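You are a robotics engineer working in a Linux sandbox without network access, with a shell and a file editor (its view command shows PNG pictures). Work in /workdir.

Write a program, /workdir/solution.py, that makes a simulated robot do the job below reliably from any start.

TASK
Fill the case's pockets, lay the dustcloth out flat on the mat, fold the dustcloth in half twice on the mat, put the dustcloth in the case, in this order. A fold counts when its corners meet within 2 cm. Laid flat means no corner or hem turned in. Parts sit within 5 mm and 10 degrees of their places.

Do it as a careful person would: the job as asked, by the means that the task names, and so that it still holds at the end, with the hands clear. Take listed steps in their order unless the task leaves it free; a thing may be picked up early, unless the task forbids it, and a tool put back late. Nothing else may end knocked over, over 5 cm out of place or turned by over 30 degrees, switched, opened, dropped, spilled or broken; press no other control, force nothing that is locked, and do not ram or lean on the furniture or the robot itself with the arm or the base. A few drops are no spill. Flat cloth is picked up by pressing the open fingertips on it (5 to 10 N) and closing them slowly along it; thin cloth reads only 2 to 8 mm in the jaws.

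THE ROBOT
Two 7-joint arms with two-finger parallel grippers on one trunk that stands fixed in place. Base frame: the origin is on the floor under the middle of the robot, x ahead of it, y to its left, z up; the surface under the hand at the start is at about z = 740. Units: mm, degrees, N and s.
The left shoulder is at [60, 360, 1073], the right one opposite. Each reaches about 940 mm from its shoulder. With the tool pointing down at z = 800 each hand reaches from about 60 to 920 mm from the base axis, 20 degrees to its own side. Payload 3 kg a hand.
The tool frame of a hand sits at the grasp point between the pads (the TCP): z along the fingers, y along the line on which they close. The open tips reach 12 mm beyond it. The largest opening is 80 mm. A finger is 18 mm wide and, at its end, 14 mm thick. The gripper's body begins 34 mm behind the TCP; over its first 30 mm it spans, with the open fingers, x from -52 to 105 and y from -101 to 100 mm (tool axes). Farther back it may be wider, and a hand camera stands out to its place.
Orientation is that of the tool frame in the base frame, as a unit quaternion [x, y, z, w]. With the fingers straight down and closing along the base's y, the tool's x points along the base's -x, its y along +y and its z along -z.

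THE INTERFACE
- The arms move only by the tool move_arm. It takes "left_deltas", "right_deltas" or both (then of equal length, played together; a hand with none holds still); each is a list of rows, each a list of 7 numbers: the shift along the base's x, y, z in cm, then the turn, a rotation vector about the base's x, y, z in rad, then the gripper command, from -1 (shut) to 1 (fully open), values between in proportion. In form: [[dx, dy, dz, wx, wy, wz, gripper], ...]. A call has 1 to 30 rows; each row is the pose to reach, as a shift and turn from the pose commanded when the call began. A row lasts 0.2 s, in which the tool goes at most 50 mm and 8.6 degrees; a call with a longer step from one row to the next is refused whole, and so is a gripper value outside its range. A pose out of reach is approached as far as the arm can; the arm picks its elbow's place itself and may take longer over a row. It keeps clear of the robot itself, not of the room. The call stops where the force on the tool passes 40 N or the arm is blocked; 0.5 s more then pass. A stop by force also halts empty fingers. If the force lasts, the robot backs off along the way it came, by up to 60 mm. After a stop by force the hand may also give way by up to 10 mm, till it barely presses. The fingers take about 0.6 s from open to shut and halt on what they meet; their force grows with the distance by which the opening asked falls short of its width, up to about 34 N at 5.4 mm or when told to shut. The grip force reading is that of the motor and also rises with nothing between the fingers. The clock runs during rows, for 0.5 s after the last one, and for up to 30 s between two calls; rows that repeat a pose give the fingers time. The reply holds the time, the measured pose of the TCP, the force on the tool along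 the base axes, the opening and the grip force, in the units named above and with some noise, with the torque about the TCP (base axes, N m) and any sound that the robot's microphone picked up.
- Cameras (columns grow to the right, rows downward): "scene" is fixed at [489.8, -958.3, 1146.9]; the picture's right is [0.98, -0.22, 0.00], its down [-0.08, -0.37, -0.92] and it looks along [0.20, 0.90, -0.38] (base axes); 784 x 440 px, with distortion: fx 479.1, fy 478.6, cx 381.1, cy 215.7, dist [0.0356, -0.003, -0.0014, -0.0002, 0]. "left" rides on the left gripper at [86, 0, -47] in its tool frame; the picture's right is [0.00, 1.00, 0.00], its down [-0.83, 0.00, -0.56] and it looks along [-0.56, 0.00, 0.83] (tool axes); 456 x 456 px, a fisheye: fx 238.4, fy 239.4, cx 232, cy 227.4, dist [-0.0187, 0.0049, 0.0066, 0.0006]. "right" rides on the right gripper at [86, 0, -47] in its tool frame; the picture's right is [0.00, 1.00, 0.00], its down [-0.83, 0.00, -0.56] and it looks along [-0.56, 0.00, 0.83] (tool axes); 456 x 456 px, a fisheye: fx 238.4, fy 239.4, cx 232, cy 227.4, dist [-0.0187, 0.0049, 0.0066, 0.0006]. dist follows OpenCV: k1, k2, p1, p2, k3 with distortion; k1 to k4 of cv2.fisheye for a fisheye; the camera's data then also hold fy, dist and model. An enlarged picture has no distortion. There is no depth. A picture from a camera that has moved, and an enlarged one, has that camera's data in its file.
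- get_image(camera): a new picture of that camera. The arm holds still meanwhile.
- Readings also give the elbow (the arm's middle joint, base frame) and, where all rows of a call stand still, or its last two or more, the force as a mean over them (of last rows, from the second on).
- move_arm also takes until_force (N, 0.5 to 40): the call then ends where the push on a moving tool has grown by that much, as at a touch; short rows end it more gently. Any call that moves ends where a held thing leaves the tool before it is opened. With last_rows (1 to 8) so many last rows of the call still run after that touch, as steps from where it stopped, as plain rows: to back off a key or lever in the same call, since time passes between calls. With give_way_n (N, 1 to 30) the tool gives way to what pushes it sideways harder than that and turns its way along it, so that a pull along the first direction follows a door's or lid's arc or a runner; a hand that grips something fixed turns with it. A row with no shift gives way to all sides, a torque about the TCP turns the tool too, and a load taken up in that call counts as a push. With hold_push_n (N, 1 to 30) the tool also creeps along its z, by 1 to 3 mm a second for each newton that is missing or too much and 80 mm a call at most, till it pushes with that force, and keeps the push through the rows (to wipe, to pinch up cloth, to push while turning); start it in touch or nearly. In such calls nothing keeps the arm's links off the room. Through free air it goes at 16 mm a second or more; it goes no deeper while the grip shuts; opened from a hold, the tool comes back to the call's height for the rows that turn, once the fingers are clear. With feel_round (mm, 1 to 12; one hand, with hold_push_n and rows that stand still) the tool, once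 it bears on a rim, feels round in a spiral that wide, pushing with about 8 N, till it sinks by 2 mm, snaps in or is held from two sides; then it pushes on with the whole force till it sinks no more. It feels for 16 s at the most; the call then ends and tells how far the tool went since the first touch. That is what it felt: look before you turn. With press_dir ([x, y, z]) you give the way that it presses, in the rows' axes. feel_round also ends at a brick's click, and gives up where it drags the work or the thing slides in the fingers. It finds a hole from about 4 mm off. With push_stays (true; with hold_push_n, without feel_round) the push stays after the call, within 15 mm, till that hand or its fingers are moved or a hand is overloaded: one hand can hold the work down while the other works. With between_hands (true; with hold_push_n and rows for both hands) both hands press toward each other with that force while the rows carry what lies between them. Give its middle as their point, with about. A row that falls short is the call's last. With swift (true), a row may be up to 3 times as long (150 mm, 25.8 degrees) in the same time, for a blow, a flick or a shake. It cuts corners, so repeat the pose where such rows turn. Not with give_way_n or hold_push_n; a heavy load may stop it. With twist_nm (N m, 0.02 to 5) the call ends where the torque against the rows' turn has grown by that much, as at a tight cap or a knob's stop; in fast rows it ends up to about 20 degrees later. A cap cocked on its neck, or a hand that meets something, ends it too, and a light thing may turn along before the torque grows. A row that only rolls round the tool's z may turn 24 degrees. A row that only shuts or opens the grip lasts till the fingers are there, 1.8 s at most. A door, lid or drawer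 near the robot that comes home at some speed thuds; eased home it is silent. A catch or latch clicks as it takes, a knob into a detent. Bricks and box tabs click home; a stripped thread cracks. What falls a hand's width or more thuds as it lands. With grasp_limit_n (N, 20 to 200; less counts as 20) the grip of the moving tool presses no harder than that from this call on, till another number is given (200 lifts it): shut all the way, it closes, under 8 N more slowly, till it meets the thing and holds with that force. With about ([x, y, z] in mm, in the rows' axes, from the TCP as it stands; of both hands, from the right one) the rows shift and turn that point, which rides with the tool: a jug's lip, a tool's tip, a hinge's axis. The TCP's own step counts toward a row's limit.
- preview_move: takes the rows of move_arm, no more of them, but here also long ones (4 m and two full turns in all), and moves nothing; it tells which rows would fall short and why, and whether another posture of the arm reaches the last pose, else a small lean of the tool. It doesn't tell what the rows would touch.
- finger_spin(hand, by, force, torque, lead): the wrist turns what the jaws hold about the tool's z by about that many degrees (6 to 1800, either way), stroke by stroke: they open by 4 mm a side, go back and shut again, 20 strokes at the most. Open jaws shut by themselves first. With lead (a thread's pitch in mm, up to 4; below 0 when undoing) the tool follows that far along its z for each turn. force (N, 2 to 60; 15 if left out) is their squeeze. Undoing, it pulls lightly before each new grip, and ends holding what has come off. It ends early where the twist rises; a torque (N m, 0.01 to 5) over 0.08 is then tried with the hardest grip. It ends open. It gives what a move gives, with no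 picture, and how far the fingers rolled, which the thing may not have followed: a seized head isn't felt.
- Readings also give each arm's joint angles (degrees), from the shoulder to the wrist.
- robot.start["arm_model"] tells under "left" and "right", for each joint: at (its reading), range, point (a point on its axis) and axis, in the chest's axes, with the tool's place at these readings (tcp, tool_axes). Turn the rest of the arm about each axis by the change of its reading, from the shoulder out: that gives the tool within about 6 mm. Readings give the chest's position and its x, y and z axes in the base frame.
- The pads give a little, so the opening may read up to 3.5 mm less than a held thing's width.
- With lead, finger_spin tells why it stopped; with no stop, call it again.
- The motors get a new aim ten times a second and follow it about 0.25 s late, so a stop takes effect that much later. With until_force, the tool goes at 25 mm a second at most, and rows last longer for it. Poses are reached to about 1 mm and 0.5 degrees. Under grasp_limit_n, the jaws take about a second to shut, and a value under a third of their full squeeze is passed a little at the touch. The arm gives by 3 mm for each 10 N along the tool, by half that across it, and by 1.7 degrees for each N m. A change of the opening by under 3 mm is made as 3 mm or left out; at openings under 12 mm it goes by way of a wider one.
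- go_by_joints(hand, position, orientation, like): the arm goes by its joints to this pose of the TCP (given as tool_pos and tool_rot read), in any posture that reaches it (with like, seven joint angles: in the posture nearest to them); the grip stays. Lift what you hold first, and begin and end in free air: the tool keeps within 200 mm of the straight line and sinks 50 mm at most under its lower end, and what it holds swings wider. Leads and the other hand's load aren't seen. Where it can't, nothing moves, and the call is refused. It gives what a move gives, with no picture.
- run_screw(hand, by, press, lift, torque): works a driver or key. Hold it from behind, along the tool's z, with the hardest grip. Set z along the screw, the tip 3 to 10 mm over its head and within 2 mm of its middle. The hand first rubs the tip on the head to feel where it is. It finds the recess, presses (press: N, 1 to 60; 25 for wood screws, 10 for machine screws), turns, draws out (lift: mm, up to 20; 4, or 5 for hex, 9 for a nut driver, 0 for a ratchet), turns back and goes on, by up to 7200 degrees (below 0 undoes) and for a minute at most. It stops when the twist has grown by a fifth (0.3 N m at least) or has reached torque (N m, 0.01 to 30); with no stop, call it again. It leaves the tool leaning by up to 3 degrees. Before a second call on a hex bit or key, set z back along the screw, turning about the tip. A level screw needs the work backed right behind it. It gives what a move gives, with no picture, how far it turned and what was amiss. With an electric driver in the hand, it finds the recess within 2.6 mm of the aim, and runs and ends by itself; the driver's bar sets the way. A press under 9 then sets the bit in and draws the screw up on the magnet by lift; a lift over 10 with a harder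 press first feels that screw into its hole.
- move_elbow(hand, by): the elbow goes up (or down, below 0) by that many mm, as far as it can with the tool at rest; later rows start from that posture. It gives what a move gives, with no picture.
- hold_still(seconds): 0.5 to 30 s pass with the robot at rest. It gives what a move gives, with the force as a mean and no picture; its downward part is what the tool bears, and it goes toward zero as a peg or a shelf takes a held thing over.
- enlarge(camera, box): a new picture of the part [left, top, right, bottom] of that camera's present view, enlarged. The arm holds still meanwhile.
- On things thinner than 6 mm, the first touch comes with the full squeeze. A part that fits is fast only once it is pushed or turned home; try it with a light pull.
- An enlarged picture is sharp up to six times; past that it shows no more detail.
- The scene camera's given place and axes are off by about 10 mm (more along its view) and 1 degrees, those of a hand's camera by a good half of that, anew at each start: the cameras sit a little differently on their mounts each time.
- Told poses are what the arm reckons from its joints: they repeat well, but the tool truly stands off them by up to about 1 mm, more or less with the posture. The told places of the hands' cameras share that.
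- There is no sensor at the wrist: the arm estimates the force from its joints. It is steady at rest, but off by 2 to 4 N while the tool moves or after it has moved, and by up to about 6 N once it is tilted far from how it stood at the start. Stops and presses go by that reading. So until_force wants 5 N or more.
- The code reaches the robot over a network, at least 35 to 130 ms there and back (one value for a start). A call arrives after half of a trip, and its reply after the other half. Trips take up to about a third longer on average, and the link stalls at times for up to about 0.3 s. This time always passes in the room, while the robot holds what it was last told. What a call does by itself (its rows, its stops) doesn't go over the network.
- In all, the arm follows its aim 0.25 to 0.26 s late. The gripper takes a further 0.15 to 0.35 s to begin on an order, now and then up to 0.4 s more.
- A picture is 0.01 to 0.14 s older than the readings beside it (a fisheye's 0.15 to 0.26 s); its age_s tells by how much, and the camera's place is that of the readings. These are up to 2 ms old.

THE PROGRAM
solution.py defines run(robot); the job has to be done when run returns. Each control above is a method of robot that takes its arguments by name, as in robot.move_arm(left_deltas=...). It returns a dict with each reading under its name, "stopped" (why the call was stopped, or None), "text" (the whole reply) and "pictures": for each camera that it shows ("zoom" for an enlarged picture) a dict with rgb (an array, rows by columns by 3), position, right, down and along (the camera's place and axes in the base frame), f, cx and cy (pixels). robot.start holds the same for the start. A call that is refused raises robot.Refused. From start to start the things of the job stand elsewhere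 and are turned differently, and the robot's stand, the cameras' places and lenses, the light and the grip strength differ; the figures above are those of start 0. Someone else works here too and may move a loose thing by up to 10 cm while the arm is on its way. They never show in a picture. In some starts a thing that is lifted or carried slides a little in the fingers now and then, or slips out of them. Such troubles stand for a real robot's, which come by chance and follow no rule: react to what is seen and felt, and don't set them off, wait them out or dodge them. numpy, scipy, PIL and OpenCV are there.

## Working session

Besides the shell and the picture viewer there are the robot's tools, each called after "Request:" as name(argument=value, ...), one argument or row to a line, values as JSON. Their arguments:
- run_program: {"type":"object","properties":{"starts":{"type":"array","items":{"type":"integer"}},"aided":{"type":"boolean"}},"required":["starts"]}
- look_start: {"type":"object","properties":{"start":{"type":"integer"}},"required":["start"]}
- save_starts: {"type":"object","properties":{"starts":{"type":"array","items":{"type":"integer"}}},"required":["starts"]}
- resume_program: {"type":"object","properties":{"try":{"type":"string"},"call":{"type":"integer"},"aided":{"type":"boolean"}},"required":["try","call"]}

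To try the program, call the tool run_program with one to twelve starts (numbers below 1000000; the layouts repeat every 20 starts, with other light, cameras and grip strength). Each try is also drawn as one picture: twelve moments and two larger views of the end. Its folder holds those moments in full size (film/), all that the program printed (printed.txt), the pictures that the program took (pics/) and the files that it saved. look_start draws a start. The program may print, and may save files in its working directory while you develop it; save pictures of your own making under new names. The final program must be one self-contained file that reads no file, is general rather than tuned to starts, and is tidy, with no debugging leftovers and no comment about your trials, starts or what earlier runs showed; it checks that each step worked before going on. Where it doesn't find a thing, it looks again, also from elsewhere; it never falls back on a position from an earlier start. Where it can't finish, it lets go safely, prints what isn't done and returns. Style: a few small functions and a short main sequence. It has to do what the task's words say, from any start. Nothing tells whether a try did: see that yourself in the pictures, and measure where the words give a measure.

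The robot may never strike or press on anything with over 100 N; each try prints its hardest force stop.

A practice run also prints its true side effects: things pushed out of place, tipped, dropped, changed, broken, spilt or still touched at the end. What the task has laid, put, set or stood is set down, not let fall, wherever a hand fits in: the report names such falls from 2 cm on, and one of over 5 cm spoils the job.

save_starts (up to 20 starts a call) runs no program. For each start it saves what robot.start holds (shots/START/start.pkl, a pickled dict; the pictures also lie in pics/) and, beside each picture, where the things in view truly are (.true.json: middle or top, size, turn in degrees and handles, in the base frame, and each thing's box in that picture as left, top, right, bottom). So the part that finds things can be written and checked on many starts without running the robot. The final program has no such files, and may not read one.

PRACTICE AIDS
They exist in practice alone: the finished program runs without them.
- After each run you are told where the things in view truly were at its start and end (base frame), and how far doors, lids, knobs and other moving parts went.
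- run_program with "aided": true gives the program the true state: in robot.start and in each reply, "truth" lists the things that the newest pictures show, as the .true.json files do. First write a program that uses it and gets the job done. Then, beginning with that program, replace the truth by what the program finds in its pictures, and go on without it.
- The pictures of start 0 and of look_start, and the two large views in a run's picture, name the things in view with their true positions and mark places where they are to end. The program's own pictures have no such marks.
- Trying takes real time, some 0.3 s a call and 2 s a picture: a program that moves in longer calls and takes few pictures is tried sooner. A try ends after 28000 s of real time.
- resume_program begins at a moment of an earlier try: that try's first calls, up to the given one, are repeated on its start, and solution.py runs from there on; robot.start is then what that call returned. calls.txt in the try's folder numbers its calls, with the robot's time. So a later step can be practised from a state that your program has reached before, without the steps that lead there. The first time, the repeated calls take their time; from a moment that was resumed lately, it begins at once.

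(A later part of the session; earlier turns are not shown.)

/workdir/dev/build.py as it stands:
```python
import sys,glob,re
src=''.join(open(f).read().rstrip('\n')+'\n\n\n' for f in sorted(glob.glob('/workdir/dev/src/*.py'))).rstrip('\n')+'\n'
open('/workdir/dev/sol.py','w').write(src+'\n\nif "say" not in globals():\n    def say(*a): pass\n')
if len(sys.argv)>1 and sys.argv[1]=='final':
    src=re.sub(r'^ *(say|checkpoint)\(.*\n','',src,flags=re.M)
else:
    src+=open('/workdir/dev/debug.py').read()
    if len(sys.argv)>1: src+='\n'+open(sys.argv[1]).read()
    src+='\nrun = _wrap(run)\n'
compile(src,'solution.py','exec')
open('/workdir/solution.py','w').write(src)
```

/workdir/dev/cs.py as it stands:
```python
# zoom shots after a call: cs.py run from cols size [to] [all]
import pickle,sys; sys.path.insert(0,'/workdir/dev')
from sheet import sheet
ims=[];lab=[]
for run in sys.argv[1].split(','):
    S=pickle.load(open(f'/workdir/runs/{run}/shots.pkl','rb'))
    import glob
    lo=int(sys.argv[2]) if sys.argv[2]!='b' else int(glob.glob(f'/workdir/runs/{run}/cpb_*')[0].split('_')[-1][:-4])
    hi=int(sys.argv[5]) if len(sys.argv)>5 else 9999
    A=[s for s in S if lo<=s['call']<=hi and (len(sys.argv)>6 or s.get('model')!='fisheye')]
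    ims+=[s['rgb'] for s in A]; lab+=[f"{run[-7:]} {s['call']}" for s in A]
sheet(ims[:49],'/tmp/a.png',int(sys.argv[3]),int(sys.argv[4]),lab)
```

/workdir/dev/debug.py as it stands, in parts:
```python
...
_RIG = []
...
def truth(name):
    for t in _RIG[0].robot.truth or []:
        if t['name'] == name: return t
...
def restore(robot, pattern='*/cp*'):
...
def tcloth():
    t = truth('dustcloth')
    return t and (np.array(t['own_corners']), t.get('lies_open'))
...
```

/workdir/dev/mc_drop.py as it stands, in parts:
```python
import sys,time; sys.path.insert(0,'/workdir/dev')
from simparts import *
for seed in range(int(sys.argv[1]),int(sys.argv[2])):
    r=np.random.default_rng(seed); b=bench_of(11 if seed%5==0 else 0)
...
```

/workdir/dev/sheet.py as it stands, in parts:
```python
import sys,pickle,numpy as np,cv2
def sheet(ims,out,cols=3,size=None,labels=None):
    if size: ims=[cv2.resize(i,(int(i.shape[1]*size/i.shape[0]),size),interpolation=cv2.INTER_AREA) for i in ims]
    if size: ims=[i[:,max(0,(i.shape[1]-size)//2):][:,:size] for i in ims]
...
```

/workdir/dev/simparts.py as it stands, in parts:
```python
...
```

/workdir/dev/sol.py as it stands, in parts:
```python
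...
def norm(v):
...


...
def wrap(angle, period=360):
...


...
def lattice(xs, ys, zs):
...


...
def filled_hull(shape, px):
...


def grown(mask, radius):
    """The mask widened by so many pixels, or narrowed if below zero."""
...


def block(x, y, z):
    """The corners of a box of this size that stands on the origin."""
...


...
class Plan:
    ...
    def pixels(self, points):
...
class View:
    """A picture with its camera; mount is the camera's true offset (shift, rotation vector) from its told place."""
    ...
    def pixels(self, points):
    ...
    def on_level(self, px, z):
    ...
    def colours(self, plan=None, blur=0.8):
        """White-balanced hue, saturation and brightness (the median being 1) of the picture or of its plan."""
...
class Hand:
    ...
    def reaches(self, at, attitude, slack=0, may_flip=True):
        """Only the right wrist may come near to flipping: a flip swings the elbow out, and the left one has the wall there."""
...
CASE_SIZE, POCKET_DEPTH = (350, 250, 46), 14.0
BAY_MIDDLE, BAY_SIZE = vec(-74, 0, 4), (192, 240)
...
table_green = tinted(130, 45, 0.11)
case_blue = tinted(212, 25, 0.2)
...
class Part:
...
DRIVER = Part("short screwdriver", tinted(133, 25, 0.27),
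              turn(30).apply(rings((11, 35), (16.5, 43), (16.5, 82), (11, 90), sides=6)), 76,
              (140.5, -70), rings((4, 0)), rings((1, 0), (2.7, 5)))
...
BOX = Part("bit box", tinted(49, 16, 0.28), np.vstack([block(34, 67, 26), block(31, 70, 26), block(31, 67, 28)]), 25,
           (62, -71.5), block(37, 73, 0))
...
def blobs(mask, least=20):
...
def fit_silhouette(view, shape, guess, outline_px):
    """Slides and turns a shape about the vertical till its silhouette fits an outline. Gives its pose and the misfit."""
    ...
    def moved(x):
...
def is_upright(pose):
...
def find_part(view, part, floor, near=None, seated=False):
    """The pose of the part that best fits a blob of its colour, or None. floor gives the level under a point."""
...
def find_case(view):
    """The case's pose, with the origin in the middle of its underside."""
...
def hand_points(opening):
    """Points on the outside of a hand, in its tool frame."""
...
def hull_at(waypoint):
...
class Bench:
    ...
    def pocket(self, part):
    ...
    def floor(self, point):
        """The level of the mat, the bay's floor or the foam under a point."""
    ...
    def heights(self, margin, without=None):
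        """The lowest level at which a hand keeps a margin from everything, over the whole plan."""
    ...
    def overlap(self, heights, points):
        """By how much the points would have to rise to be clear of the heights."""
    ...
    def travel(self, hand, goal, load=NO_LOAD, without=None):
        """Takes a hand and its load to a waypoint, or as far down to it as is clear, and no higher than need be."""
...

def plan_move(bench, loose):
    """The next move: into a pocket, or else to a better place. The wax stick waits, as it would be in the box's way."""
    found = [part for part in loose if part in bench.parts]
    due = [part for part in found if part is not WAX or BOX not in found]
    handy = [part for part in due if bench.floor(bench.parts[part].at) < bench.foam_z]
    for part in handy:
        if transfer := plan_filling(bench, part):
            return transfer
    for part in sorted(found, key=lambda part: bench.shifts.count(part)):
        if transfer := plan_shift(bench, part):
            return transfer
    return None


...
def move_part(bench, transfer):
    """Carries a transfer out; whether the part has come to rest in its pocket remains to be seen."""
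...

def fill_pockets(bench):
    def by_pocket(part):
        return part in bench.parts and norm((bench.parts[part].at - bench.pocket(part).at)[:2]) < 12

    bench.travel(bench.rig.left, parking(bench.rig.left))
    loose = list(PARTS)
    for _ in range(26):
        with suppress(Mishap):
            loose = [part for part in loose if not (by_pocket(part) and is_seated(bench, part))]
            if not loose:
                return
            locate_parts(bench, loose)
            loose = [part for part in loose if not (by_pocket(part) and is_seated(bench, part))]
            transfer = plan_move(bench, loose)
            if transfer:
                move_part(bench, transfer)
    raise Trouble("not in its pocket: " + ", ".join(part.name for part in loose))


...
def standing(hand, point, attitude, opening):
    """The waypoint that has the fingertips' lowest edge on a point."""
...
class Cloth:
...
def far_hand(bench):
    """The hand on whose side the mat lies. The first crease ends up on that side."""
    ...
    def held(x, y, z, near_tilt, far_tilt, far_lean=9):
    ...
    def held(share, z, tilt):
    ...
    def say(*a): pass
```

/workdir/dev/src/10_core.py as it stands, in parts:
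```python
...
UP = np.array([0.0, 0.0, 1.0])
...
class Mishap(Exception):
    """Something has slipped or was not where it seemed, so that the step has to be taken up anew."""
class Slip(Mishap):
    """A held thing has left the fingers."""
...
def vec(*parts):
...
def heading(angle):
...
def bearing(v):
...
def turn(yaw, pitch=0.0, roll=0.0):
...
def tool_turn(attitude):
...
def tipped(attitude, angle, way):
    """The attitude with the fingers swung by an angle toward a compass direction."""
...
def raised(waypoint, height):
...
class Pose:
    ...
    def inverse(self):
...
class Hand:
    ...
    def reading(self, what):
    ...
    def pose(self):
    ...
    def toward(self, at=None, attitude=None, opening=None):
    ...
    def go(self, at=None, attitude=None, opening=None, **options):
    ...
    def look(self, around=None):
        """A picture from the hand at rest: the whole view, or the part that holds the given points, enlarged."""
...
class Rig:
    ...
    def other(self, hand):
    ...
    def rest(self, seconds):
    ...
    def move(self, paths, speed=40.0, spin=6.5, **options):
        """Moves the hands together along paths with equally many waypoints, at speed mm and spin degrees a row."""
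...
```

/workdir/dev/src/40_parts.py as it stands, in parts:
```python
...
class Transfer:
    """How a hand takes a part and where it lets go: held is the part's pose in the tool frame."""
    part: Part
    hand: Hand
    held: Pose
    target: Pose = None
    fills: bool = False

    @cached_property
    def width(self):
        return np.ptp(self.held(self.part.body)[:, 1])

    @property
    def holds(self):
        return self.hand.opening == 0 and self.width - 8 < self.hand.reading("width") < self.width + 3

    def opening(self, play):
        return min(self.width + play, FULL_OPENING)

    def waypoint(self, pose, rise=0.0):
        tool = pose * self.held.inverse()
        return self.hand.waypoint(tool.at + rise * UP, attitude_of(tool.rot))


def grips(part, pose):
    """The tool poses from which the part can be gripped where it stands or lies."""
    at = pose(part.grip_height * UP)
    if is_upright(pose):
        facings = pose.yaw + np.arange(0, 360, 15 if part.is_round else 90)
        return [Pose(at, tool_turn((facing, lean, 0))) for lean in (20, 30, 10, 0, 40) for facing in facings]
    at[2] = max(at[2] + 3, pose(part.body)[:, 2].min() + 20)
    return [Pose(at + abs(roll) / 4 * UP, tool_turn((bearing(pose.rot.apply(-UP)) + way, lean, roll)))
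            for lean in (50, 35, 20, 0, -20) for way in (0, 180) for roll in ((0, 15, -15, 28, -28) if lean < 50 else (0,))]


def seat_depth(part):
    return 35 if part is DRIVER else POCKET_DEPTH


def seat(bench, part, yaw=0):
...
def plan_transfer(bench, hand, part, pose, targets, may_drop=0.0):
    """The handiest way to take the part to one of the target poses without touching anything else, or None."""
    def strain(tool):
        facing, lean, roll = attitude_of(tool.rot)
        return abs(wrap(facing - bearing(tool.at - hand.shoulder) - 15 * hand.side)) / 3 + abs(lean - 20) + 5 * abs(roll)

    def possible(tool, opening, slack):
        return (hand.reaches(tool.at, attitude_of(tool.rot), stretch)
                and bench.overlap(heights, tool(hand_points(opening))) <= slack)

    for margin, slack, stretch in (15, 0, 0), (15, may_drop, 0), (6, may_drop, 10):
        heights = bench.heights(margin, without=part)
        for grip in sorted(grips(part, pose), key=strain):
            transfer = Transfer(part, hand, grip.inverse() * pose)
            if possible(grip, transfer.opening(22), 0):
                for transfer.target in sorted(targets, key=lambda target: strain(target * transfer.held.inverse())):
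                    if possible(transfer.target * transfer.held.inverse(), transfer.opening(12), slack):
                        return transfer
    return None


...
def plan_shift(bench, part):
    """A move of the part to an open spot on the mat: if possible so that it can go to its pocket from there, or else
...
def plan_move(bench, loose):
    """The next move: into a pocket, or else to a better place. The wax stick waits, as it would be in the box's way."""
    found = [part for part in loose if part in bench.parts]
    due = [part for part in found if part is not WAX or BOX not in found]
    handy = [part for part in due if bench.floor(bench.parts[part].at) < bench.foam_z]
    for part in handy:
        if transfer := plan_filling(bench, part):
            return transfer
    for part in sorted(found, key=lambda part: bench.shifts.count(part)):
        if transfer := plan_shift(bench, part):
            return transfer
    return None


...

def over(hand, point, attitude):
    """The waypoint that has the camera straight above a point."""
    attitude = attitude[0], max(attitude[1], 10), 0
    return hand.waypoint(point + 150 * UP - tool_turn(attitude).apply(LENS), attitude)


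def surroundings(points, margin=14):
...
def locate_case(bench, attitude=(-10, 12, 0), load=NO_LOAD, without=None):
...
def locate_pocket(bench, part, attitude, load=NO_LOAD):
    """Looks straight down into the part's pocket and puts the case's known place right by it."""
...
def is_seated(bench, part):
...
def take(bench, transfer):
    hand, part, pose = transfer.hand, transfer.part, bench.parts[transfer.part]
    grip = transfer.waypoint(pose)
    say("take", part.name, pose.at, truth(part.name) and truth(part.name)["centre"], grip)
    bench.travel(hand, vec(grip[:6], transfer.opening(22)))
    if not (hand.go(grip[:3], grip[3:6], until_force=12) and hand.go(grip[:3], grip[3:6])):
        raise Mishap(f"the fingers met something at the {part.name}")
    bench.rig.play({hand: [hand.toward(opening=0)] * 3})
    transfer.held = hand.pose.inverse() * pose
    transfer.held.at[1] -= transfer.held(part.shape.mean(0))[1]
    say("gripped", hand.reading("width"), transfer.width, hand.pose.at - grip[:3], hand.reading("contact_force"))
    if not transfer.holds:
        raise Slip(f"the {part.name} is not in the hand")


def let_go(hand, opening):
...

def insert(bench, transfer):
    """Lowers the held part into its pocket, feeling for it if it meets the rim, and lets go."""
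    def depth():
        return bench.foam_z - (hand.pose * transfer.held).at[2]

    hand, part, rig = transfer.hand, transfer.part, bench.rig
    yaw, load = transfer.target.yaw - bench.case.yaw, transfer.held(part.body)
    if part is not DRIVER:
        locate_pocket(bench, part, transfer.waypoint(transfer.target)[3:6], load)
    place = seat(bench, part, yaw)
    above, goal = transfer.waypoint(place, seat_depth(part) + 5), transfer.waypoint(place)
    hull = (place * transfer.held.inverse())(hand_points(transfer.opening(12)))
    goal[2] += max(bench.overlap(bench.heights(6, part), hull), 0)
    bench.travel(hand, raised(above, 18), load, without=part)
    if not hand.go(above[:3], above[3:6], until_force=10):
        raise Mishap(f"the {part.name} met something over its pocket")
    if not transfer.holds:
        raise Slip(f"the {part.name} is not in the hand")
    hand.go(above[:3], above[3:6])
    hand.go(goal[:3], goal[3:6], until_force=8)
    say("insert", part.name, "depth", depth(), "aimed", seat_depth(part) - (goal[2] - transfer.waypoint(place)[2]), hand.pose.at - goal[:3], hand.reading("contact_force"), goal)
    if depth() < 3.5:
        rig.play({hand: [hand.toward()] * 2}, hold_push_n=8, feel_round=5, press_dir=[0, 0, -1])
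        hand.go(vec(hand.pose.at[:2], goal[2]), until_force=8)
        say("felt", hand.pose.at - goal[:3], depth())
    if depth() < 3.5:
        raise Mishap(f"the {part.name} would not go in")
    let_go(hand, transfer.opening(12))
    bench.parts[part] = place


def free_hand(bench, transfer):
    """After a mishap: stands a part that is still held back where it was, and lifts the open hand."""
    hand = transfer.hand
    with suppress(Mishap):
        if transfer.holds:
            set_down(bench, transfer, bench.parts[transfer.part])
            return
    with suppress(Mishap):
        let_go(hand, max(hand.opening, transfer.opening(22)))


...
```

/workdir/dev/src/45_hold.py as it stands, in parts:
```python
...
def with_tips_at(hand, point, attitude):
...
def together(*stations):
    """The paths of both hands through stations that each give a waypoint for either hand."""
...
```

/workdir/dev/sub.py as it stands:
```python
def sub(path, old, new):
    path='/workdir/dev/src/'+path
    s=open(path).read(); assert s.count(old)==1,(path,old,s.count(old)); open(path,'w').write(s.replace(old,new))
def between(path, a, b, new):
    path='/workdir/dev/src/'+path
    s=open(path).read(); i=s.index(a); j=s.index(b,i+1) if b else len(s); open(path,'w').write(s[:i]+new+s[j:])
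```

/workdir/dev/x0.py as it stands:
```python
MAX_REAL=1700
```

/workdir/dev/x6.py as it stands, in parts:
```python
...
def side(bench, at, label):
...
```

```bash
cd /workdir; cat > /tmp/e2.py <<'E'
import sys; sys.path.insert(0,'/workdir/dev')
from sub import *
sub('40_parts.py','''    """How a hand takes a part and where it lets go: held is the part's pose in the tool frame."""
    part: Part
    hand: Hand
    held: Pose
''','''    """How a hand takes a part and where it lets go: held is the part's pose in the tool frame, play the open jaws' room."""
    part: Part
    hand: Hand
    held: Pose
    play: float
''')
sub('40_parts.py','''    for margin, slack, stretch in (15, 0, 0), (15, may_drop, 0), (6, may_drop, 10):''','''    for margin, slack, stretch, play in (15, 0, 0, 22), (15, may_drop, 0, 22), (6, may_drop, 10, 22), (3, may_drop, 14, 9):''')
sub('40_parts.py','''Transfer(part, hand, grip.inverse() * pose)
            if possible(grip, transfer.opening(22), 0):''','''Transfer(part, hand, grip.inverse() * pose, play)
            if possible(grip, transfer.opening(play), 0):''')
sub('40_parts.py','''vec(grip[:6], transfer.opening(22))''','''vec(grip[:6], transfer.opening(transfer.play))''')
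sub('40_parts.py','''max(hand.opening, transfer.opening(22))''','''max(hand.opening, transfer.opening(transfer.play))''')
between('40_parts.py','def insert(','def free_hand','''def insert(bench, transfer):
    """Lowers the held part into its pocket and lets go. If it meets the rim, it is lifted and tried a little to the side."""
    hand, part = transfer.hand, transfer.part
    yaw, load = transfer.target.yaw - bench.case.yaw, transfer.held(part.body)
    if part is not DRIVER:
        locate_pocket(bench, part, transfer.waypoint(transfer.target)[3:6], load)
    place = seat(bench, part, yaw)
    above, goal = transfer.waypoint(place, seat_depth(part) + 5), transfer.waypoint(place)
    hull = (place * transfer.held.inverse())(hand_points(transfer.opening(12)))
    goal[2] += np.clip(bench.overlap(bench.heights(6, part), hull), 0, 8)
    bench.travel(hand, raised(above, 18), load, without=part)
    if not hand.go(above[:3], above[3:6], until_force=10):
        raise Mishap(f"the {part.name} met something over its pocket")
    for offset in turn(goal[3]).apply(PROBES):
        bench.rig.move({hand: [hand.toward(vec(hand.pose.at[:2], above[2])), hand.toward(above[:3] + offset, above[3:6])]})
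        if not transfer.holds:
            raise Slip(f"the {part.name} is not in the hand")
        hand.go(goal[:3] + offset, goal[3:6], until_force=8)
        say("insert", part.name, "depth", bench.foam_z - (hand.pose * transfer.held).at[2], offset, hand.pose.at - goal[:3], hand.reading("contact_force"), goal)
        if bench.foam_z - (hand.pose * transfer.held).at[2] > 4:
            let_go(hand, transfer.opening(12))
            bench.parts[part] = place
            return
    raise Mishap(f"the {part.name} would not go in")


''')
sub('40_parts.py','''def over(hand, point''','''PROBES = np.vstack([0 * UP, 1.7 * heading(vec(90, -90, 0, 180)), 3 * heading(np.arange(45, 360, 45)), 4.8 * heading(np.arange(0, 360, 45))])


def over(hand, point''')
E
python3 /tmp/e2.py; python3 dev/build.py dev/x0.py; (timeout 250 python3 dev/mc_drop.py 0 30 > /tmp/m1.txt &  timeout 250 python3 dev/mc_drop.py 30 60 > /tmp/m2.txt; wait); cat /tmp/m1.txt /tmp/m2.txt | cut -c1-150
```

```text
0 OK   thread lock bottle [ 806. -357.  786.] -174.0 7s pot box roll bott~r stic~l stic scre~r scre bott~l bott
1 OK   grease pot [773. -71. 742.] 162.0 10s box stic roll scre pot~r pot
2 OK   wax stick [ 708. -345.  744.] up 1s stic roll scre
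3 OK   short screwdriver [ 662. -371.  744.] 108.0 1s scre~r scre
4 OK   bit box [ 661. -215.  742.] up 1s box stic roll scre
5 OK   tape roll [ 849. -131.  742.] up 1s roll scre~r scre
6 OK   thread lock bottle [ 780. -326.  786.] -45.0 8s pot box stic roll scre bott~r bott~r bott
7 OK   grease pot [ 718. -103.  742.] 116.0 2s box stic pot roll scre
8 OK   wax stick [725. -55. 742.] 104.0 1s stic roll scre
9 OK   short screwdriver [ 842. -169.  742.] 150.0 0s scre~r scre
10 FAIL bit box [ 889. -383.  786.] up 9s roll stic~l scre~r scre stic~r stic~r stic~r stic~r stic~r stic~r stic~r stic~r
11 OK   tape roll [ 647. -408.  744.] up 1s roll scre
12 OK   thread lock bottle [705. -72. 742.] -115.0 3s pot box stic roll scre bott~l bott
13 OK   grease pot [660. -72. 742.] -179.0 2s box stic pot roll scre
14 OK   wax stick [ 807. -240.  742.] 78.0 4s roll scre stic~r stic
15 OK   short screwdriver [ 820. -127.  742.] -56.0 1s scre~r scre
16 OK   bit box [ 787. -289.  786.] up 3s roll scre box~r box stic
17 OK   tape roll [ 736. -380.  744.] up 1s roll scre
18 OK   thread lock bottle [ 744. -169.  742.] -150.0 10s pot box stic roll scre bott~r bott~r bott
19 OK   grease pot [749. -81. 742.] -158.0 13s box stic roll pot~r pot scre
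20 FAIL wax stick [ 746. -440.  744.] 175.0 11s roll scre~r scre STUCK
21 OK   short screwdriver [ 663. -205.  742.] 173.0 1s scre~r scre
22 FAIL bit box [ 735. -386.  744.] up 19s roll scre stic~r stic~r stic~r stic~r stic~r stic~r stic~r stic~r stic~r stic~r
23 OK   tape roll [ 820. -201.  742.] up 1s roll scre
24 OK   thread lock bottle [ 787. -231.  742.] up 2s bott pot box stic roll scre
25 OK   grease pot [ 682. -470.  744.] -48.0 10s box roll pot~r pot stic~l stic scre~r scre
26 FAIL wax stick [ 851. -240.  742.] -119.0 5s roll scre STUCK
27 OK   short screwdriver [724. -79. 742.] 104.0 1s scre
28 OK   bit box [861. -98. 742.] up 1s box stic roll scre
29 OK   tape roll [ 709. -416.  744.] up 0s roll scre
30 OK   thread lock bottle [ 844. -106.  742.] -141.0 14s pot box roll bott~r stic~l stic scre~r scre bott~r bott~r bott
31 FAIL grease pot [ 875. -442.  786.] -10.0 7s box stic roll scre STUCK
32 OK   wax stick [819. -62. 742.] up 2s stic roll scre
33 FAIL short screwdriver [ 755. -231.  742.] 147.0 3s STUCK
34 OK   bit box [ 641. -104.  742.] up 1s box stic roll scre
35 OK   tape roll [758. -89. 742.] up 1s roll scre~r scre
36 OK   thread lock bottle [ 687. -303.  744.] up 2s bott pot box stic roll scre
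37 OK   grease pot [ 823. -192.  742.] 73.0 5s box stic roll scre pot~r pot
38 FAIL wax stick [ 882. -453.  786.] up 6s roll scre STUCK
39 OK   short screwdriver [ 770. -243.  742.] -131.0 0s scre~r scre
40 OK   bit box [ 830. -179.  742.] up 1s box roll stic~l stic scre~r scre
41 OK   tape roll [ 888. -147.  742.] up 0s roll scre
42 OK   thread lock bottle [ 841. -286.  786.] up 10s box stic roll scre bott~r bott pot
43 OK   grease pot [ 810. -452.  786.] 122.0 9s roll scre pot~r pot box~r box stic
44 OK   wax stick [ 672. -362.  744.] 169.0 8s roll scre stic~r stic
45 OK   short screwdriver [ 847. -220.  742.] -33.0 0s scre
46 FAIL bit box [ 875. -438.  786.] up 12s roll scre stic~r stic~r stic~r stic~r stic~r stic~r stic~r stic~r stic~r stic~r
47 OK   tape roll [ 833. -153.  742.] up 0s roll scre
48 OK   thread lock bottle [ 741. -220.  742.] 70.0 7s pot box stic roll scre bott~r bott~r bott
49 OK   grease pot [ 734. -221.  742.] 45.0 5s box stic roll scre pot~r pot
50 OK   wax stick [ 845. -120.  742.] 170.0 3s roll stic~l scre~r scre stic~l stic
51 OK   short screwdriver [ 698. -140.  742.] -102.0 0s scre
52 OK   bit box [ 800. -229.  742.] up 1s box stic roll scre
53 OK   tape roll [ 853. -180.  742.] up 0s roll scre
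54 FAIL thread lock bottle [ 698. -252.  742.] 28.0 7s pot box stic roll scre STUCK
55 FAIL grease pot [ 856. -104.  742.] -97.0 9s box roll stic~l stic scre~r scre STUCK
56 OK   wax stick [ 781. -371.  786.] -51.0 3s roll scre stic~r stic
57 OK   short screwdriver [ 752. -165.  742.] -75.0 0s scre
58 OK   bit box [ 720. -100.  742.] up 1s box stic roll scre
59 OK   tape roll [ 793. -123.  742.] up 1s roll scre
```

```bash
cd /workdir; cat > /tmp/e3.py <<'E'
import sys; sys.path.insert(0,'/workdir/dev')
from sub import *
between('40_parts.py','def grips(','def seat_depth','''def grips(part, pose, anywhere):
    """The tool poses from which the part can be gripped where it stands or lies: at its usual place, or else anywhere."""
    if is_upright(pose):
        facings = pose.yaw + np.arange(0, 360, 15 if part.is_round else 90)
        spots = [pose(vec(0, y, part.grip_height + 2 * anywhere)) for y in ((0, 24, -24) if anywhere and part is BOX else (0,))]
        return [Pose(at, tool_turn((facing, lean, 0))) for at in spots for facing in facings
                for lean in (20, 30, 10, 0, 40) + (-15, -30) * anywhere]
    ends = np.ptp(part.shape[:, 2]) * vec(0.15, 0.5, 0.85) + part.shape[:, 2].min()
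    spots = pose(np.outer(vec(part.grip_height, ends if anywhere else []), UP))
    spots[:, 2] = np.maximum(spots[:, 2] + 3, pose(part.body)[:, 2].min() + 20)
    return [Pose(at + abs(roll) / 4 * UP, tool_turn((bearing(pose.rot.apply(-UP)) + way, lean, roll))) for at in spots
            for lean in (50, 35, 20, 0, -20) for way in (0, 180) for roll in ((0, 15, -15, 28, -28) if lean < 50 else (0,))]


''')
sub('40_parts.py','sorted(grips(part, pose), key=strain)','sorted(grips(part, pose, margin < 6 and not may_drop), key=strain)')
sub('40_parts.py','''    for part in sorted(found, key=lambda part: bench.shifts.count(part)):
        if transfer := plan_shift(bench, part):''','''    for part in sorted(found, key=lambda part: (bench.shifts.count(part), part in handy)):
        if bench.shifts.count(part) < (4 if part in due else 1) and (transfer := plan_shift(bench, part)):''')
E
python3 /tmp/e3.py; python3 dev/build.py dev/x0.py; sed -i 's/for seed in range(int(sys.argv\[1\]),int(sys.argv\[2\])):/for seed in (range(int(sys.argv[1]),int(sys.argv[2])) if len(sys.argv)==3 else map(int,sys.argv[1].split(","))):/' dev/mc_drop.py;  (timeout 250 python3 dev/mc_drop.py 10,20,22,26,31 > /tmp/m1.txt &  timeout 250 python3 dev/mc_drop.py 33,38,46,54,55 > /tmp/m2.txt; wait); cat /tmp/m1.txt /tmp/m2.txt | cut -c1-150
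```

```text
10 OK   bit box [ 889. -383.  786.] up 3s roll box~r box stic~l stic scre~r scre
20 OK   wax stick [ 746. -440.  744.] 175.0 8s roll stic~r stic scre~r scre
22 OK   bit box [ 735. -386.  744.] up 2s roll scre stic~r box~r box stic
26 FAIL wax stick [ 851. -240.  742.] -119.0 10s roll scre STUCK
31 FAIL grease pot [ 875. -442.  786.] -10.0 9s box stic roll scre STUCK
33 FAIL short screwdriver [ 755. -231.  742.] 147.0 4s STUCK
38 OK   wax stick [ 882. -453.  786.] up 2s roll scre stic~r stic
46 OK   bit box [ 875. -438.  786.] up 2s roll scre box~r box stic
54 OK   thread lock bottle [ 698. -252.  742.] 28.0 8s pot box stic roll scre bott~r bott~r bott
55 FAIL grease pot [ 856. -104.  742.] -97.0 14s box roll stic~l stic scre~r scre STUCK
```

```bash
cd /workdir; cat > /tmp/e4.py <<'E'
import sys; sys.path.insert(0,'/workdir/dev')
from sub import *
between('40_parts.py','''        facings = pose.yaw + np.arange''','''    ends = np.ptp''','''        at = pose((part.grip_height + 2 * anywhere) * UP)
        return [Pose(at + shift * heading(pose.yaw + way), tool_turn((pose.yaw + way, lean, 0)))
                for lean in (20, 30, 10, 0, 40) + (-15, -30) * anywhere for way in range(0, 360, 15 if part.is_round else 90)
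                for shift in ((0, 24, -24) if anywhere and part is BOX and way % 180 else (0,))]
''')
sub('40_parts.py','''def fill_pockets(bench):''','''def nudge(bench, part):
    """Sets the shut fingertips on a part that cannot be gripped, and drags it toward the middle of the mat or of the bay."""
    hand, pose, heights = bench.rig.right, bench.parts[part], bench.heights(4, without=part)
    top = vec(pose(part.shape).mean(0)[:2], pose(part.body)[:, 2].max())
    goal = bench.case(BAY_MIDDLE) if bench.floor(top) > bench.mat.at[2] else bench.mat([-50, 0, 0])
    for lean, facing, swerve in product((0, 12, 25, -15), (0, -45, 45, -90, -135, 180), (0, 45, -45)):
        way = 40 * heading(bearing(goal - top) + swerve)
        path = [standing(hand, top + share * way, (facing, lean, 0), 0) for share in (0, 0.5, 1)]
        if all(hand.reaches(w[:3], w[3:6], 14) and bench.overlap(heights, hull_at(w)) <= 0 for w in path):
            say("nudge", part.name, top, way, facing, lean)
            bench.travel(hand, raised(path[0], 10))
            hand.go(path[0][:3] - 5 * UP, until_force=6)
            bench.rig.move({hand: [hand.toward(hand.pose.at + way + z * UP) for z in (-1.5, 30)]}, speed=6)
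            return


def fill_pockets(bench):''')
sub('40_parts.py','''            transfer = plan_move(bench, loose)
            if transfer:
                move_part(bench, transfer)
''','''            found = [part for part in loose if part in bench.parts]
            if transfer := plan_move(bench, found):
                move_part(bench, transfer)
            elif found:
                nudge(bench, min(found, key=bench.shifts.count))
''')
sub('40_parts.py','''def plan_move(bench, loose):''','''def plan_move(bench, found):''')
sub('40_parts.py','''    found = [part for part in loose if part in bench.parts]
    due =''','''    due =''')
sub('40_parts.py','range(26)','range(32)')
E
python3 /tmp/e4.py; python3 dev/build.py dev/x0.py; cat > dev/casefit.py <<'E'
import pickle,sys,glob; sys.path.insert(0,'/workdir/dev')
from sol import *
import sol
np.set_printoptions(suppress=True,precision=1,linewidth=200)
def refine(view,pose):
    shape=block(*CASE_SIZE)
    near=grown(filled_hull(view.rgb.shape,view.pixels(pose(lattice(range(-175,176,25),range(-125,126,25),[0,46])))),6)
    outlines=blobs(case_blue(*view.colours())&near,200)
    return fit_silhouette(view,shape,pose,np.vstack(outlines))
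for run in sys.argv[1].split(','):
    S=pickle.load(open(f'/workdir/runs/{run}/shots.pkl','rb'))
    cp=pickle.load(open(sorted(glob.glob(f'/workdir/runs/{run}/cp*pkl'))[-1],'rb'))
    for s in S:
        if s['cam']!='right' or s.get('model')!='fisheye' or not s['truth']: continue
        v=View(s,s['mount'],cp['hands']['right'][1])
        t=[t for t in s['truth'] if t['name']=='case']
        if not t: continue
        t=t[0]; tp=Pose(vec(t['top'][:2],740),turn(t['yaw']))*Pose(vec(74,0,0),turn(0))
        g=v.on_level([[232,180]],760)[0]
        if norm(g[:2]-tp.at[:2])>160 or v.at[2]<1080 or s['call']<43: continue
        p=find_case(v)
        if not p: print(run,s['call'],None); continue
        q,m=refine(v,p)
        print(run,s['call'],v.at.round(),'coarse',p.at-tp.at,round(wrap(p.yaw-tp.yaw,180),1),'fine',q.at-tp.at,round(wrap(q.yaw-tp.yaw,180),1),round(m,2),t['yaw'])
E
python3 dev/casefit.py 123_start1,123_start7,123_start8,123_start9,123_start10,123_start11,123_start12,123_start13,123_start18,123_start2,123_start5 2>&1 | head -70
```

```text
123_start1 294 [ 883. -423. 1108.] coarse [74.  71.5  0. ] -90.0 fine [43.3 68.9  0. ] 86.0 20.71 -90.0
123_start1 310 [ 696. -412. 1117.] coarse [74.  71.5  0. ] -89.0 fine [62.4 69.   0. ] 87.1 36.69 -90.0
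123_start1 318 [ 694. -412. 1117.] coarse [74.  71.5  0. ] -89.0 fine [61.8 76.3  0. ] -86.5 36.63 -90.0
123_start1 464 [ 880. -424. 1108.] coarse [76.5 71.5  0. ] -90.0 fine [38. 56.  0.] -86.4 28.48 -90.0
123_start1 480 [ 698. -411. 1117.] coarse [74.  71.5  0. ] -89.0 fine [78.  73.5  0. ] -89.4 42.14 -90.0
123_start1 488 [ 696. -412. 1117.] coarse [74.  71.5  0. ] -89.0 fine [61.9 76.5  0. ] -86.7 36.62 -90.0
123_start7 354 [ 874. -421. 1114.] coarse [71.5 71.5  0. ] -90.0 fine [17.7 82.8  0. ] -78.4 34.53 -90.0
123_start7 513 [ 872. -421. 1114.] coarse [71.5 71.5  0. ] -90.0 fine [29.8 62.5  0. ] -88.5 34.84 -90.0
123_start7 531 [ 686. -409. 1123.] coarse [71.5 74.   0. ] -90.0 fine [58.8 77.4  0. ] -86.6 36.84 -90.0
123_start8 361 [ 877. -422. 1113.] coarse [74.  71.5  0. ] 89.0 fine [21.2 78.4  0. ] 76.7 37.99 -90.0
123_start8 379 [ 689. -410. 1121.] coarse [74. 74.  0.] -90.0 fine [26.  81.4  0. ] 83.3 31.77 -90.0
123_start9 382 [ 869. -415. 1112.] coarse [74.  71.5  0. ] -90.0 fine [46.9 56.7  0. ] 88.6 23.24 -90.0
123_start9 399 [ 683. -407. 1119.] coarse [71.5 74.   0. ] -90.0 fine [74.7 75.2  0. ] -89.4 41.76 -90.0
123_start10 432 [ 871. -420. 1114.] coarse [71.5 74.   0. ] -90.0 fine [30.  66.9  0. ] -88.6 30.67 -90.0
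123_start11 364 [ 877. -324. 1112.] coarse [74.  71.5  0. ] -90.0 fine [25.7 68.5  0. ] -85.4 31.23 -90.0
123_start11 381 [ 692. -313. 1120.] coarse [74.  71.5  0. ] -90.0 fine [74.3 71.8  0. ] 89.4 41.3 -90.0
123_start12 350 [ 871. -315. 1106.] coarse [74.  71.5  0. ] -90.0 fine [51.5 65.7  0. ] 88.3 22.12 -90.0
123_start12 367 [ 684. -310. 1116.] coarse [74. 74.  0.] -90.0 fine [60.  70.2  0. ] 87.0 36.07 -90.0
123_start13 121 [ 833. -379. 1124.] coarse [74.8 71.5  0. ] -90.0 fine [74.4 70.6  0. ] 89.2 42.08 -91.0
123_start13 154 [ 832. -378. 1123.] coarse [74.8 71.5  0. ] -90.0 fine [24.8 78.2  0. ] 82.4 32.96 -91.0
123_start13 175 [ 832. -379. 1124.] coarse [74.8 71.5  0. ] -90.0 fine [53.5 69.5  0. ] -88.5 35.68 -91.0
123_start13 210 [ 835. -370. 1124.] coarse [76.6 70.5  0. ] -90.0 fine [20.1 75.6  0. ] -75.9 35.47 -92.0
123_start13 241 [ 836. -371. 1125.] coarse [76.6 68.   0. ] -89.0 fine [80.  70.9  0. ] -89.4 43.81 -92.0
123_start13 272 [ 836. -371. 1124.] coarse [76.6 69.   0. ] -90.0 fine [21.2 73.   0. ] -77.2 35.23 -92.0
123_start13 300 [ 836. -371. 1124.] coarse [76.6 69.   0. ] 89.0 fine [52.6 67.7  0. ] -87.2 34.99 -92.0
123_start13 345 [ 833. -370. 1124.] coarse [77.6 69.   0. ] -90.0 fine [36.  60.5  0. ] -85.0 34.23 -92.0
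123_start18 371 [ 877. -429. 1118.] coarse [72.5 71.5  0. ] 89.0 fine [32.4 61.8  0. ] -87.9 34.3 -90.0
123_start18 387 [ 688. -418. 1127.] coarse [72.5 71.5  0. ] 89.0 fine [75.4 73.1  0. ] 89.1 41.22 -90.0
```

```bash
cd /workdir; cat > /tmp/v.py <<'E'
import pickle,sys,glob; sys.path.insert(0,'/workdir/dev')
from sol import *
from sheet import sheet
ims=[];lab=[]
for run,call in (('123_start1',294),('123_start13',121),('123_start13',272),('123_start9',382)):
    S=pickle.load(open(f'/workdir/runs/{run}/shots.pkl','rb'))
    cp=pickle.load(open(sorted(glob.glob(f'/workdir/runs/{run}/cp*pkl'))[-1],'rb'))
    s=[s for s in S if s['call']==call][0]; v=View(s,s['mount'],cp['hands']['right'][1])
    ims+= [v.rgb, np.uint8(np.dstack([case_blue(*v.colours()),table_green(*v.colours()),0*v.rgb[...,0]])*255)[...,::-1].copy()]; lab+=[run,'']
sheet(ims,'/tmp/a.png',4,456,lab)
E
python3 /tmp/v.py
```

```text
(no output)
```

View /tmp/a.png

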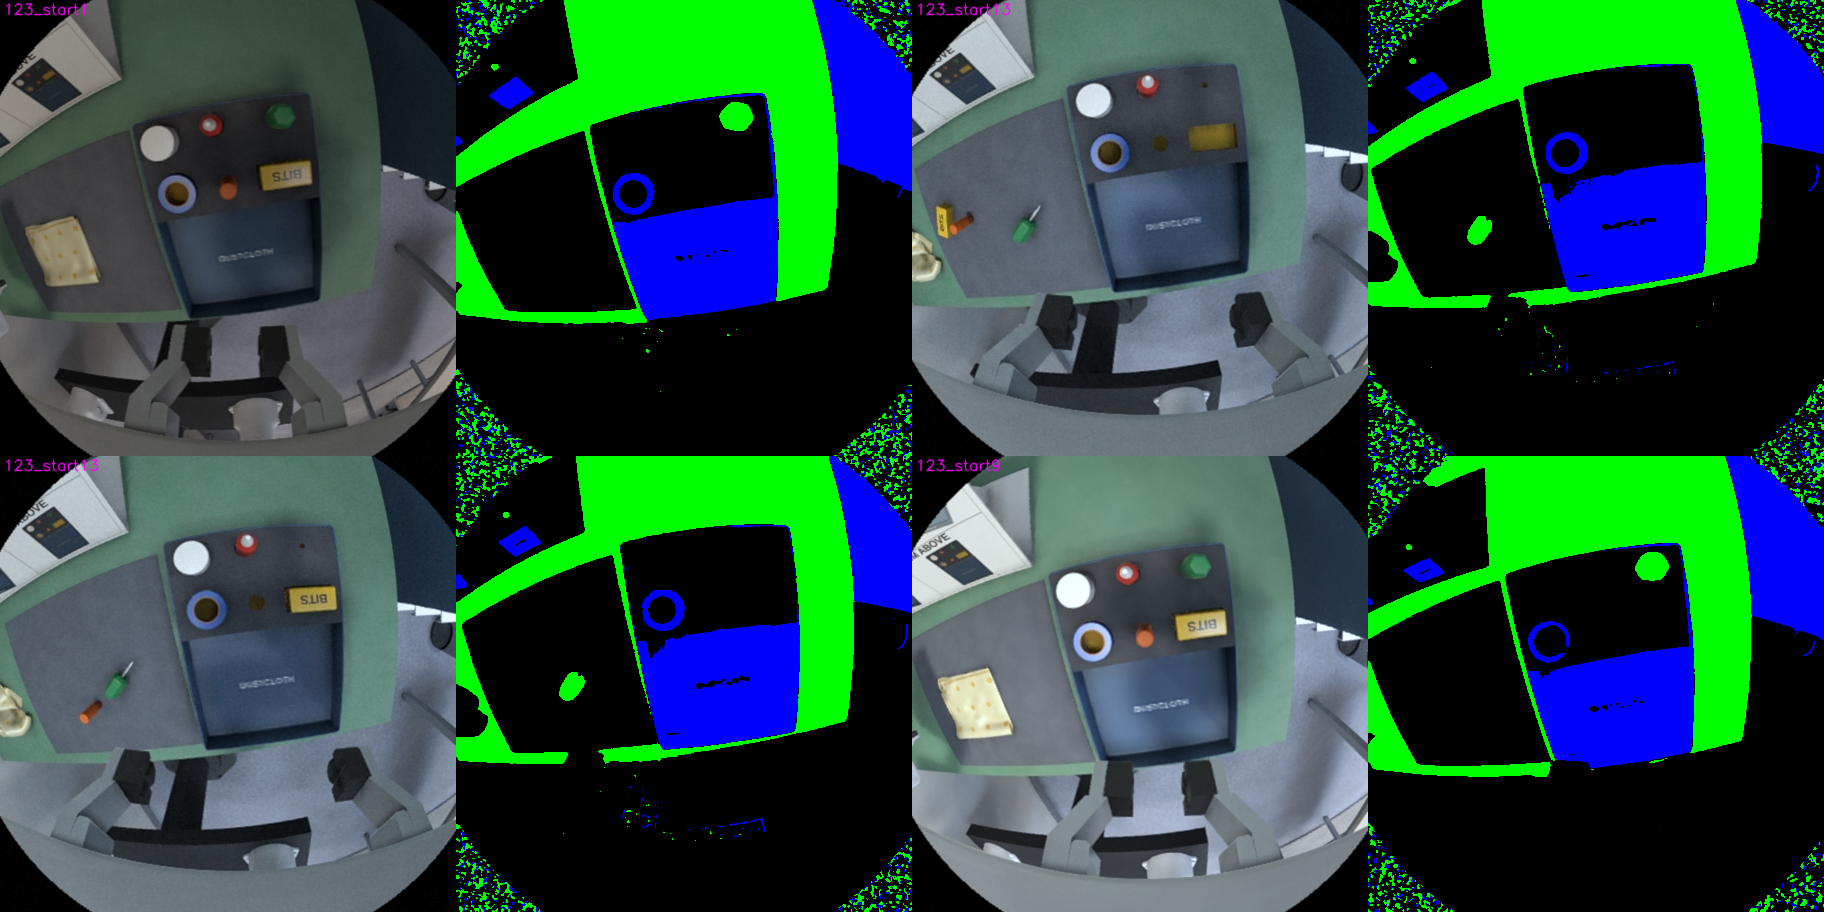

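```bash
cd /workdir; cat > /tmp/e5.py <<'E'
import sys; sys.path.insert(0,'/workdir/dev')
from sub import *
between('40_parts.py','def is_seated(','def look_closely','''def is_seated(bench, part):
    """Looks whether the part is in its pocket, and if it seems not to be, whether the case has moved."""
    hand = bench.rig.right
    for again in False, True:
        if again:
            locate_case(bench)
        place = seat(bench, part)
        bench.travel(hand, over(hand, bench.pocket(part).at + 20 * UP, (-10, 25)))
        pose = find_part(hand.look(surroundings(place(part.body))), part, lambda _, z=place.at[2]: z, place.at, seated=True)
        say("seated?", part.name, pose and pose.at - place.at, truth(part.name) and (truth(part.name)["centre"], truth(part.name)["tilt"]))
        if pose and norm(pose.at - place.at) < 4.5:
            bench.parts[part] = pose
            return True
    return False


''')
E
python3 /tmp/e5.py
cat > dev/x7.py <<'E'
MAX_REAL=500
def T(label):
    _RIG[0].robot.tag=label
    _RIG[0].robot.enlarge(camera='scene', box=[250,150,430,330]); t=tcloth()
    say('T',label, t and t[0].astype(int).tolist())
def run(robot):
    bench=restore(robot,'123_start9/cpflat*'); rig=bench.rig
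    for h in rig.hands: h.opening=0
    def held(x, y, z, near_tilt, far_tilt, far_lean=9):
        return {hand: with_tips_at(hand, vec(bench.edge_x + x + reach, middle + way * y, z), tipped((0, lean, 0), tilt, -90 * way))
                for hand, reach, lean, tilt in ((near, 0, 20, near_tilt), (far, span, far_lean, far_tilt))}
    far=far_hand(bench); near, way, middle = rig.other(far), far.side, 0
    span=277.4
    T('hang')
    for name,x,y0,y1 in (('shallow',-3,-135,-95),('out',-16,-115,-100),('base',-3,-115,-100)):
        rig.move(together(held(x, y0, 935, 10, 25, 14)), speed=14, spin=3); rig.rest(1.0); T(name+' hang')
        rig.move(together(held(x, y1, 905, 14, 25, 14)), speed=10, spin=3); T(name+' touch')
        rig.move(together(held(x, y1+25, 883, 14, 25, 14)), speed=10, spin=3); T(name+' on')
        rig.move(together(held(-3, 40, 778, 16, 20)), speed=10, spin=3); T(name+' down')
        rig.move(together(held(-3, -100, 920, 10, 25, 14),held(-3, -115, 945, 10, 25, 14)), speed=12, spin=3)
E
python3 dev/build.py dev/x7.py; python3 - <<'E'
import numpy as np
p=np.array([520,50,800])-np.array([489.8,-958.3,1146.9]); r,d,a=np.array([[0.98,-0.22,0],[-0.08,-0.37,-0.92],[0.2,0.9,-0.38]])@p; print(381+479*r/a,216+479*d/a)
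E
```

```text
292.91490359043826 190.18391381876768
```

```bash
cd /workdir; sed -i 's/box=\[250,150,430,330\]/box=[250,130,430,240]/' dev/x7.py; python3 dev/build.py dev/x7.py
```

```text
(no output)
```

Request:
resume_program(
  try="123_start9",
  call=359,
  aided=true,
)

```text
start 9: the program ran to its end; ended at 797 s after 31 calls; force stops 0; side effects: dust cloth is still touched; picture: runs/124_start9/film.png
truly, at the start (base frame, mm): grease pot middle [786.0, 94.0, 763.0], turned 130.0 degrees; thread lock bottle middle [836.0, -185.0, 782.0], turned 131.0 degrees; tape roll middle [642.0, -82.0, 754.0], turned -50.0 degrees; wax stick middle [786.0, -198.0, 773.0], turned 131.0 degrees; bit box middle [800.0, -112.0, 756.0], turned 164.0 degrees; short screwdriver middle [732.0, -17.0, 756.0], turned -175.0 degrees; dustcloth middle [735.0, 329.0, 763.0], its own corners [[655.0, 368.0, 741.0], [694.0, 259.0, 741.0], [723.0, 238.0, 741.0], [792.0, 415.0, 750.0]], 21% lying open; mat top [745.0, -50.0, 742.0], turned -90.0 degrees; case top [676.0, -410.0, 744.0], turned -90.0 degrees
truly, at the end (base frame, mm): grease pot middle [889.0, -326.0, 793.0], turned 87.0 degrees; thread lock bottle middle [894.0, -398.0, 812.0], turned 139.0 degrees; tape roll middle [814.0, -332.0, 784.0], turned -75.0 degrees; wax stick middle [813.0, -405.0, 803.0], turned 105.0 degrees; bit box middle [813.0, -483.0, 786.0], turned 89.0 degrees; short screwdriver middle [891.0, -481.0, 794.0], turned 142.0 degrees; dustcloth middle [656.0, 119.0, 864.0], its own corners [[801.0, 117.0, 780.0], [797.0, 117.0, 782.0], [509.0, 126.0, 783.0], [511.0, 108.0, 783.0]], 7% lying open; mat top [745.0, -50.0, 742.0], turned -90.0 degrees; case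 top [676.0, -410.0, 744.0], turned -90.0 degrees; leaflet middle [1064.0, -46.0, 873.0], turned -95.0 degrees
truly, parts that move: bottom left fixings cabinet drawer slides from 0 (shut) to 125 (open) mm: 0 at the start, 0 to 0 on the way, 0 at the end
```

```bash
cd /workdir; cut -c1-200 runs/124_start9/log.txt; python3 dev/cs.py 124_start9 0 4 440 9999 all
```

```text
restored /workdir/runs/123_start9/cpflat_340.pkl 414.28142304694734
[341 t752.7] T hang [[803, 116, 766], [796, 112, 769], [515, 113, 767], [512, 109, 765]]
[344 t755.4] T shallow hang [[802, 138, 769], [795, 135, 772], [513, 133, 771], [511, 129, 770]]
[346 t757.4] T shallow touch [[804, 105, 743], [797, 101, 744], [516, 96, 744], [515, 90, 743]]
[348 t758.9] T shallow on [[804, 105, 743], [797, 110, 743], [513, 119, 738], [512, 101, 739]]
[350 t763.1] T shallow down [[800, 108, 749], [802, 109, 750], [511, 107, 748], [518, 85, 733]]
[354 t770.5] T out hang [[790, 120, 771], [786, 118, 773], [502, 115, 773], [500, 105, 773]]
[356 t772.0] T out touch [[790, 105, 743], [783, 103, 743], [502, 103, 744], [500, 93, 743]]
[358 t773.6] T out on [[790, 104, 743], [787, 117, 743], [501, 120, 730], [500, 101, 733]]
[360 t777.5] T out down [[789, 109, 743], [792, 114, 748], [508, 98, 724], [514, 97, 717]]
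[364 t784.8] T base hang [[800, 112, 772], [796, 113, 774], [509, 125, 774], [511, 111, 771]]
[366 t786.3] T base touch [[800, 98, 743], [796, 99, 744], [510, 112, 744], [512, 97, 742]]
[368 t787.8] T base on [[801, 98, 743], [800, 115, 743], [512, 121, 735], [510, 103, 738]]
[370 t791.8] T base down [[798, 107, 748], [801, 108, 748], [508, 106, 751], [517, 90, 733]]
real 81 cpu 2
```

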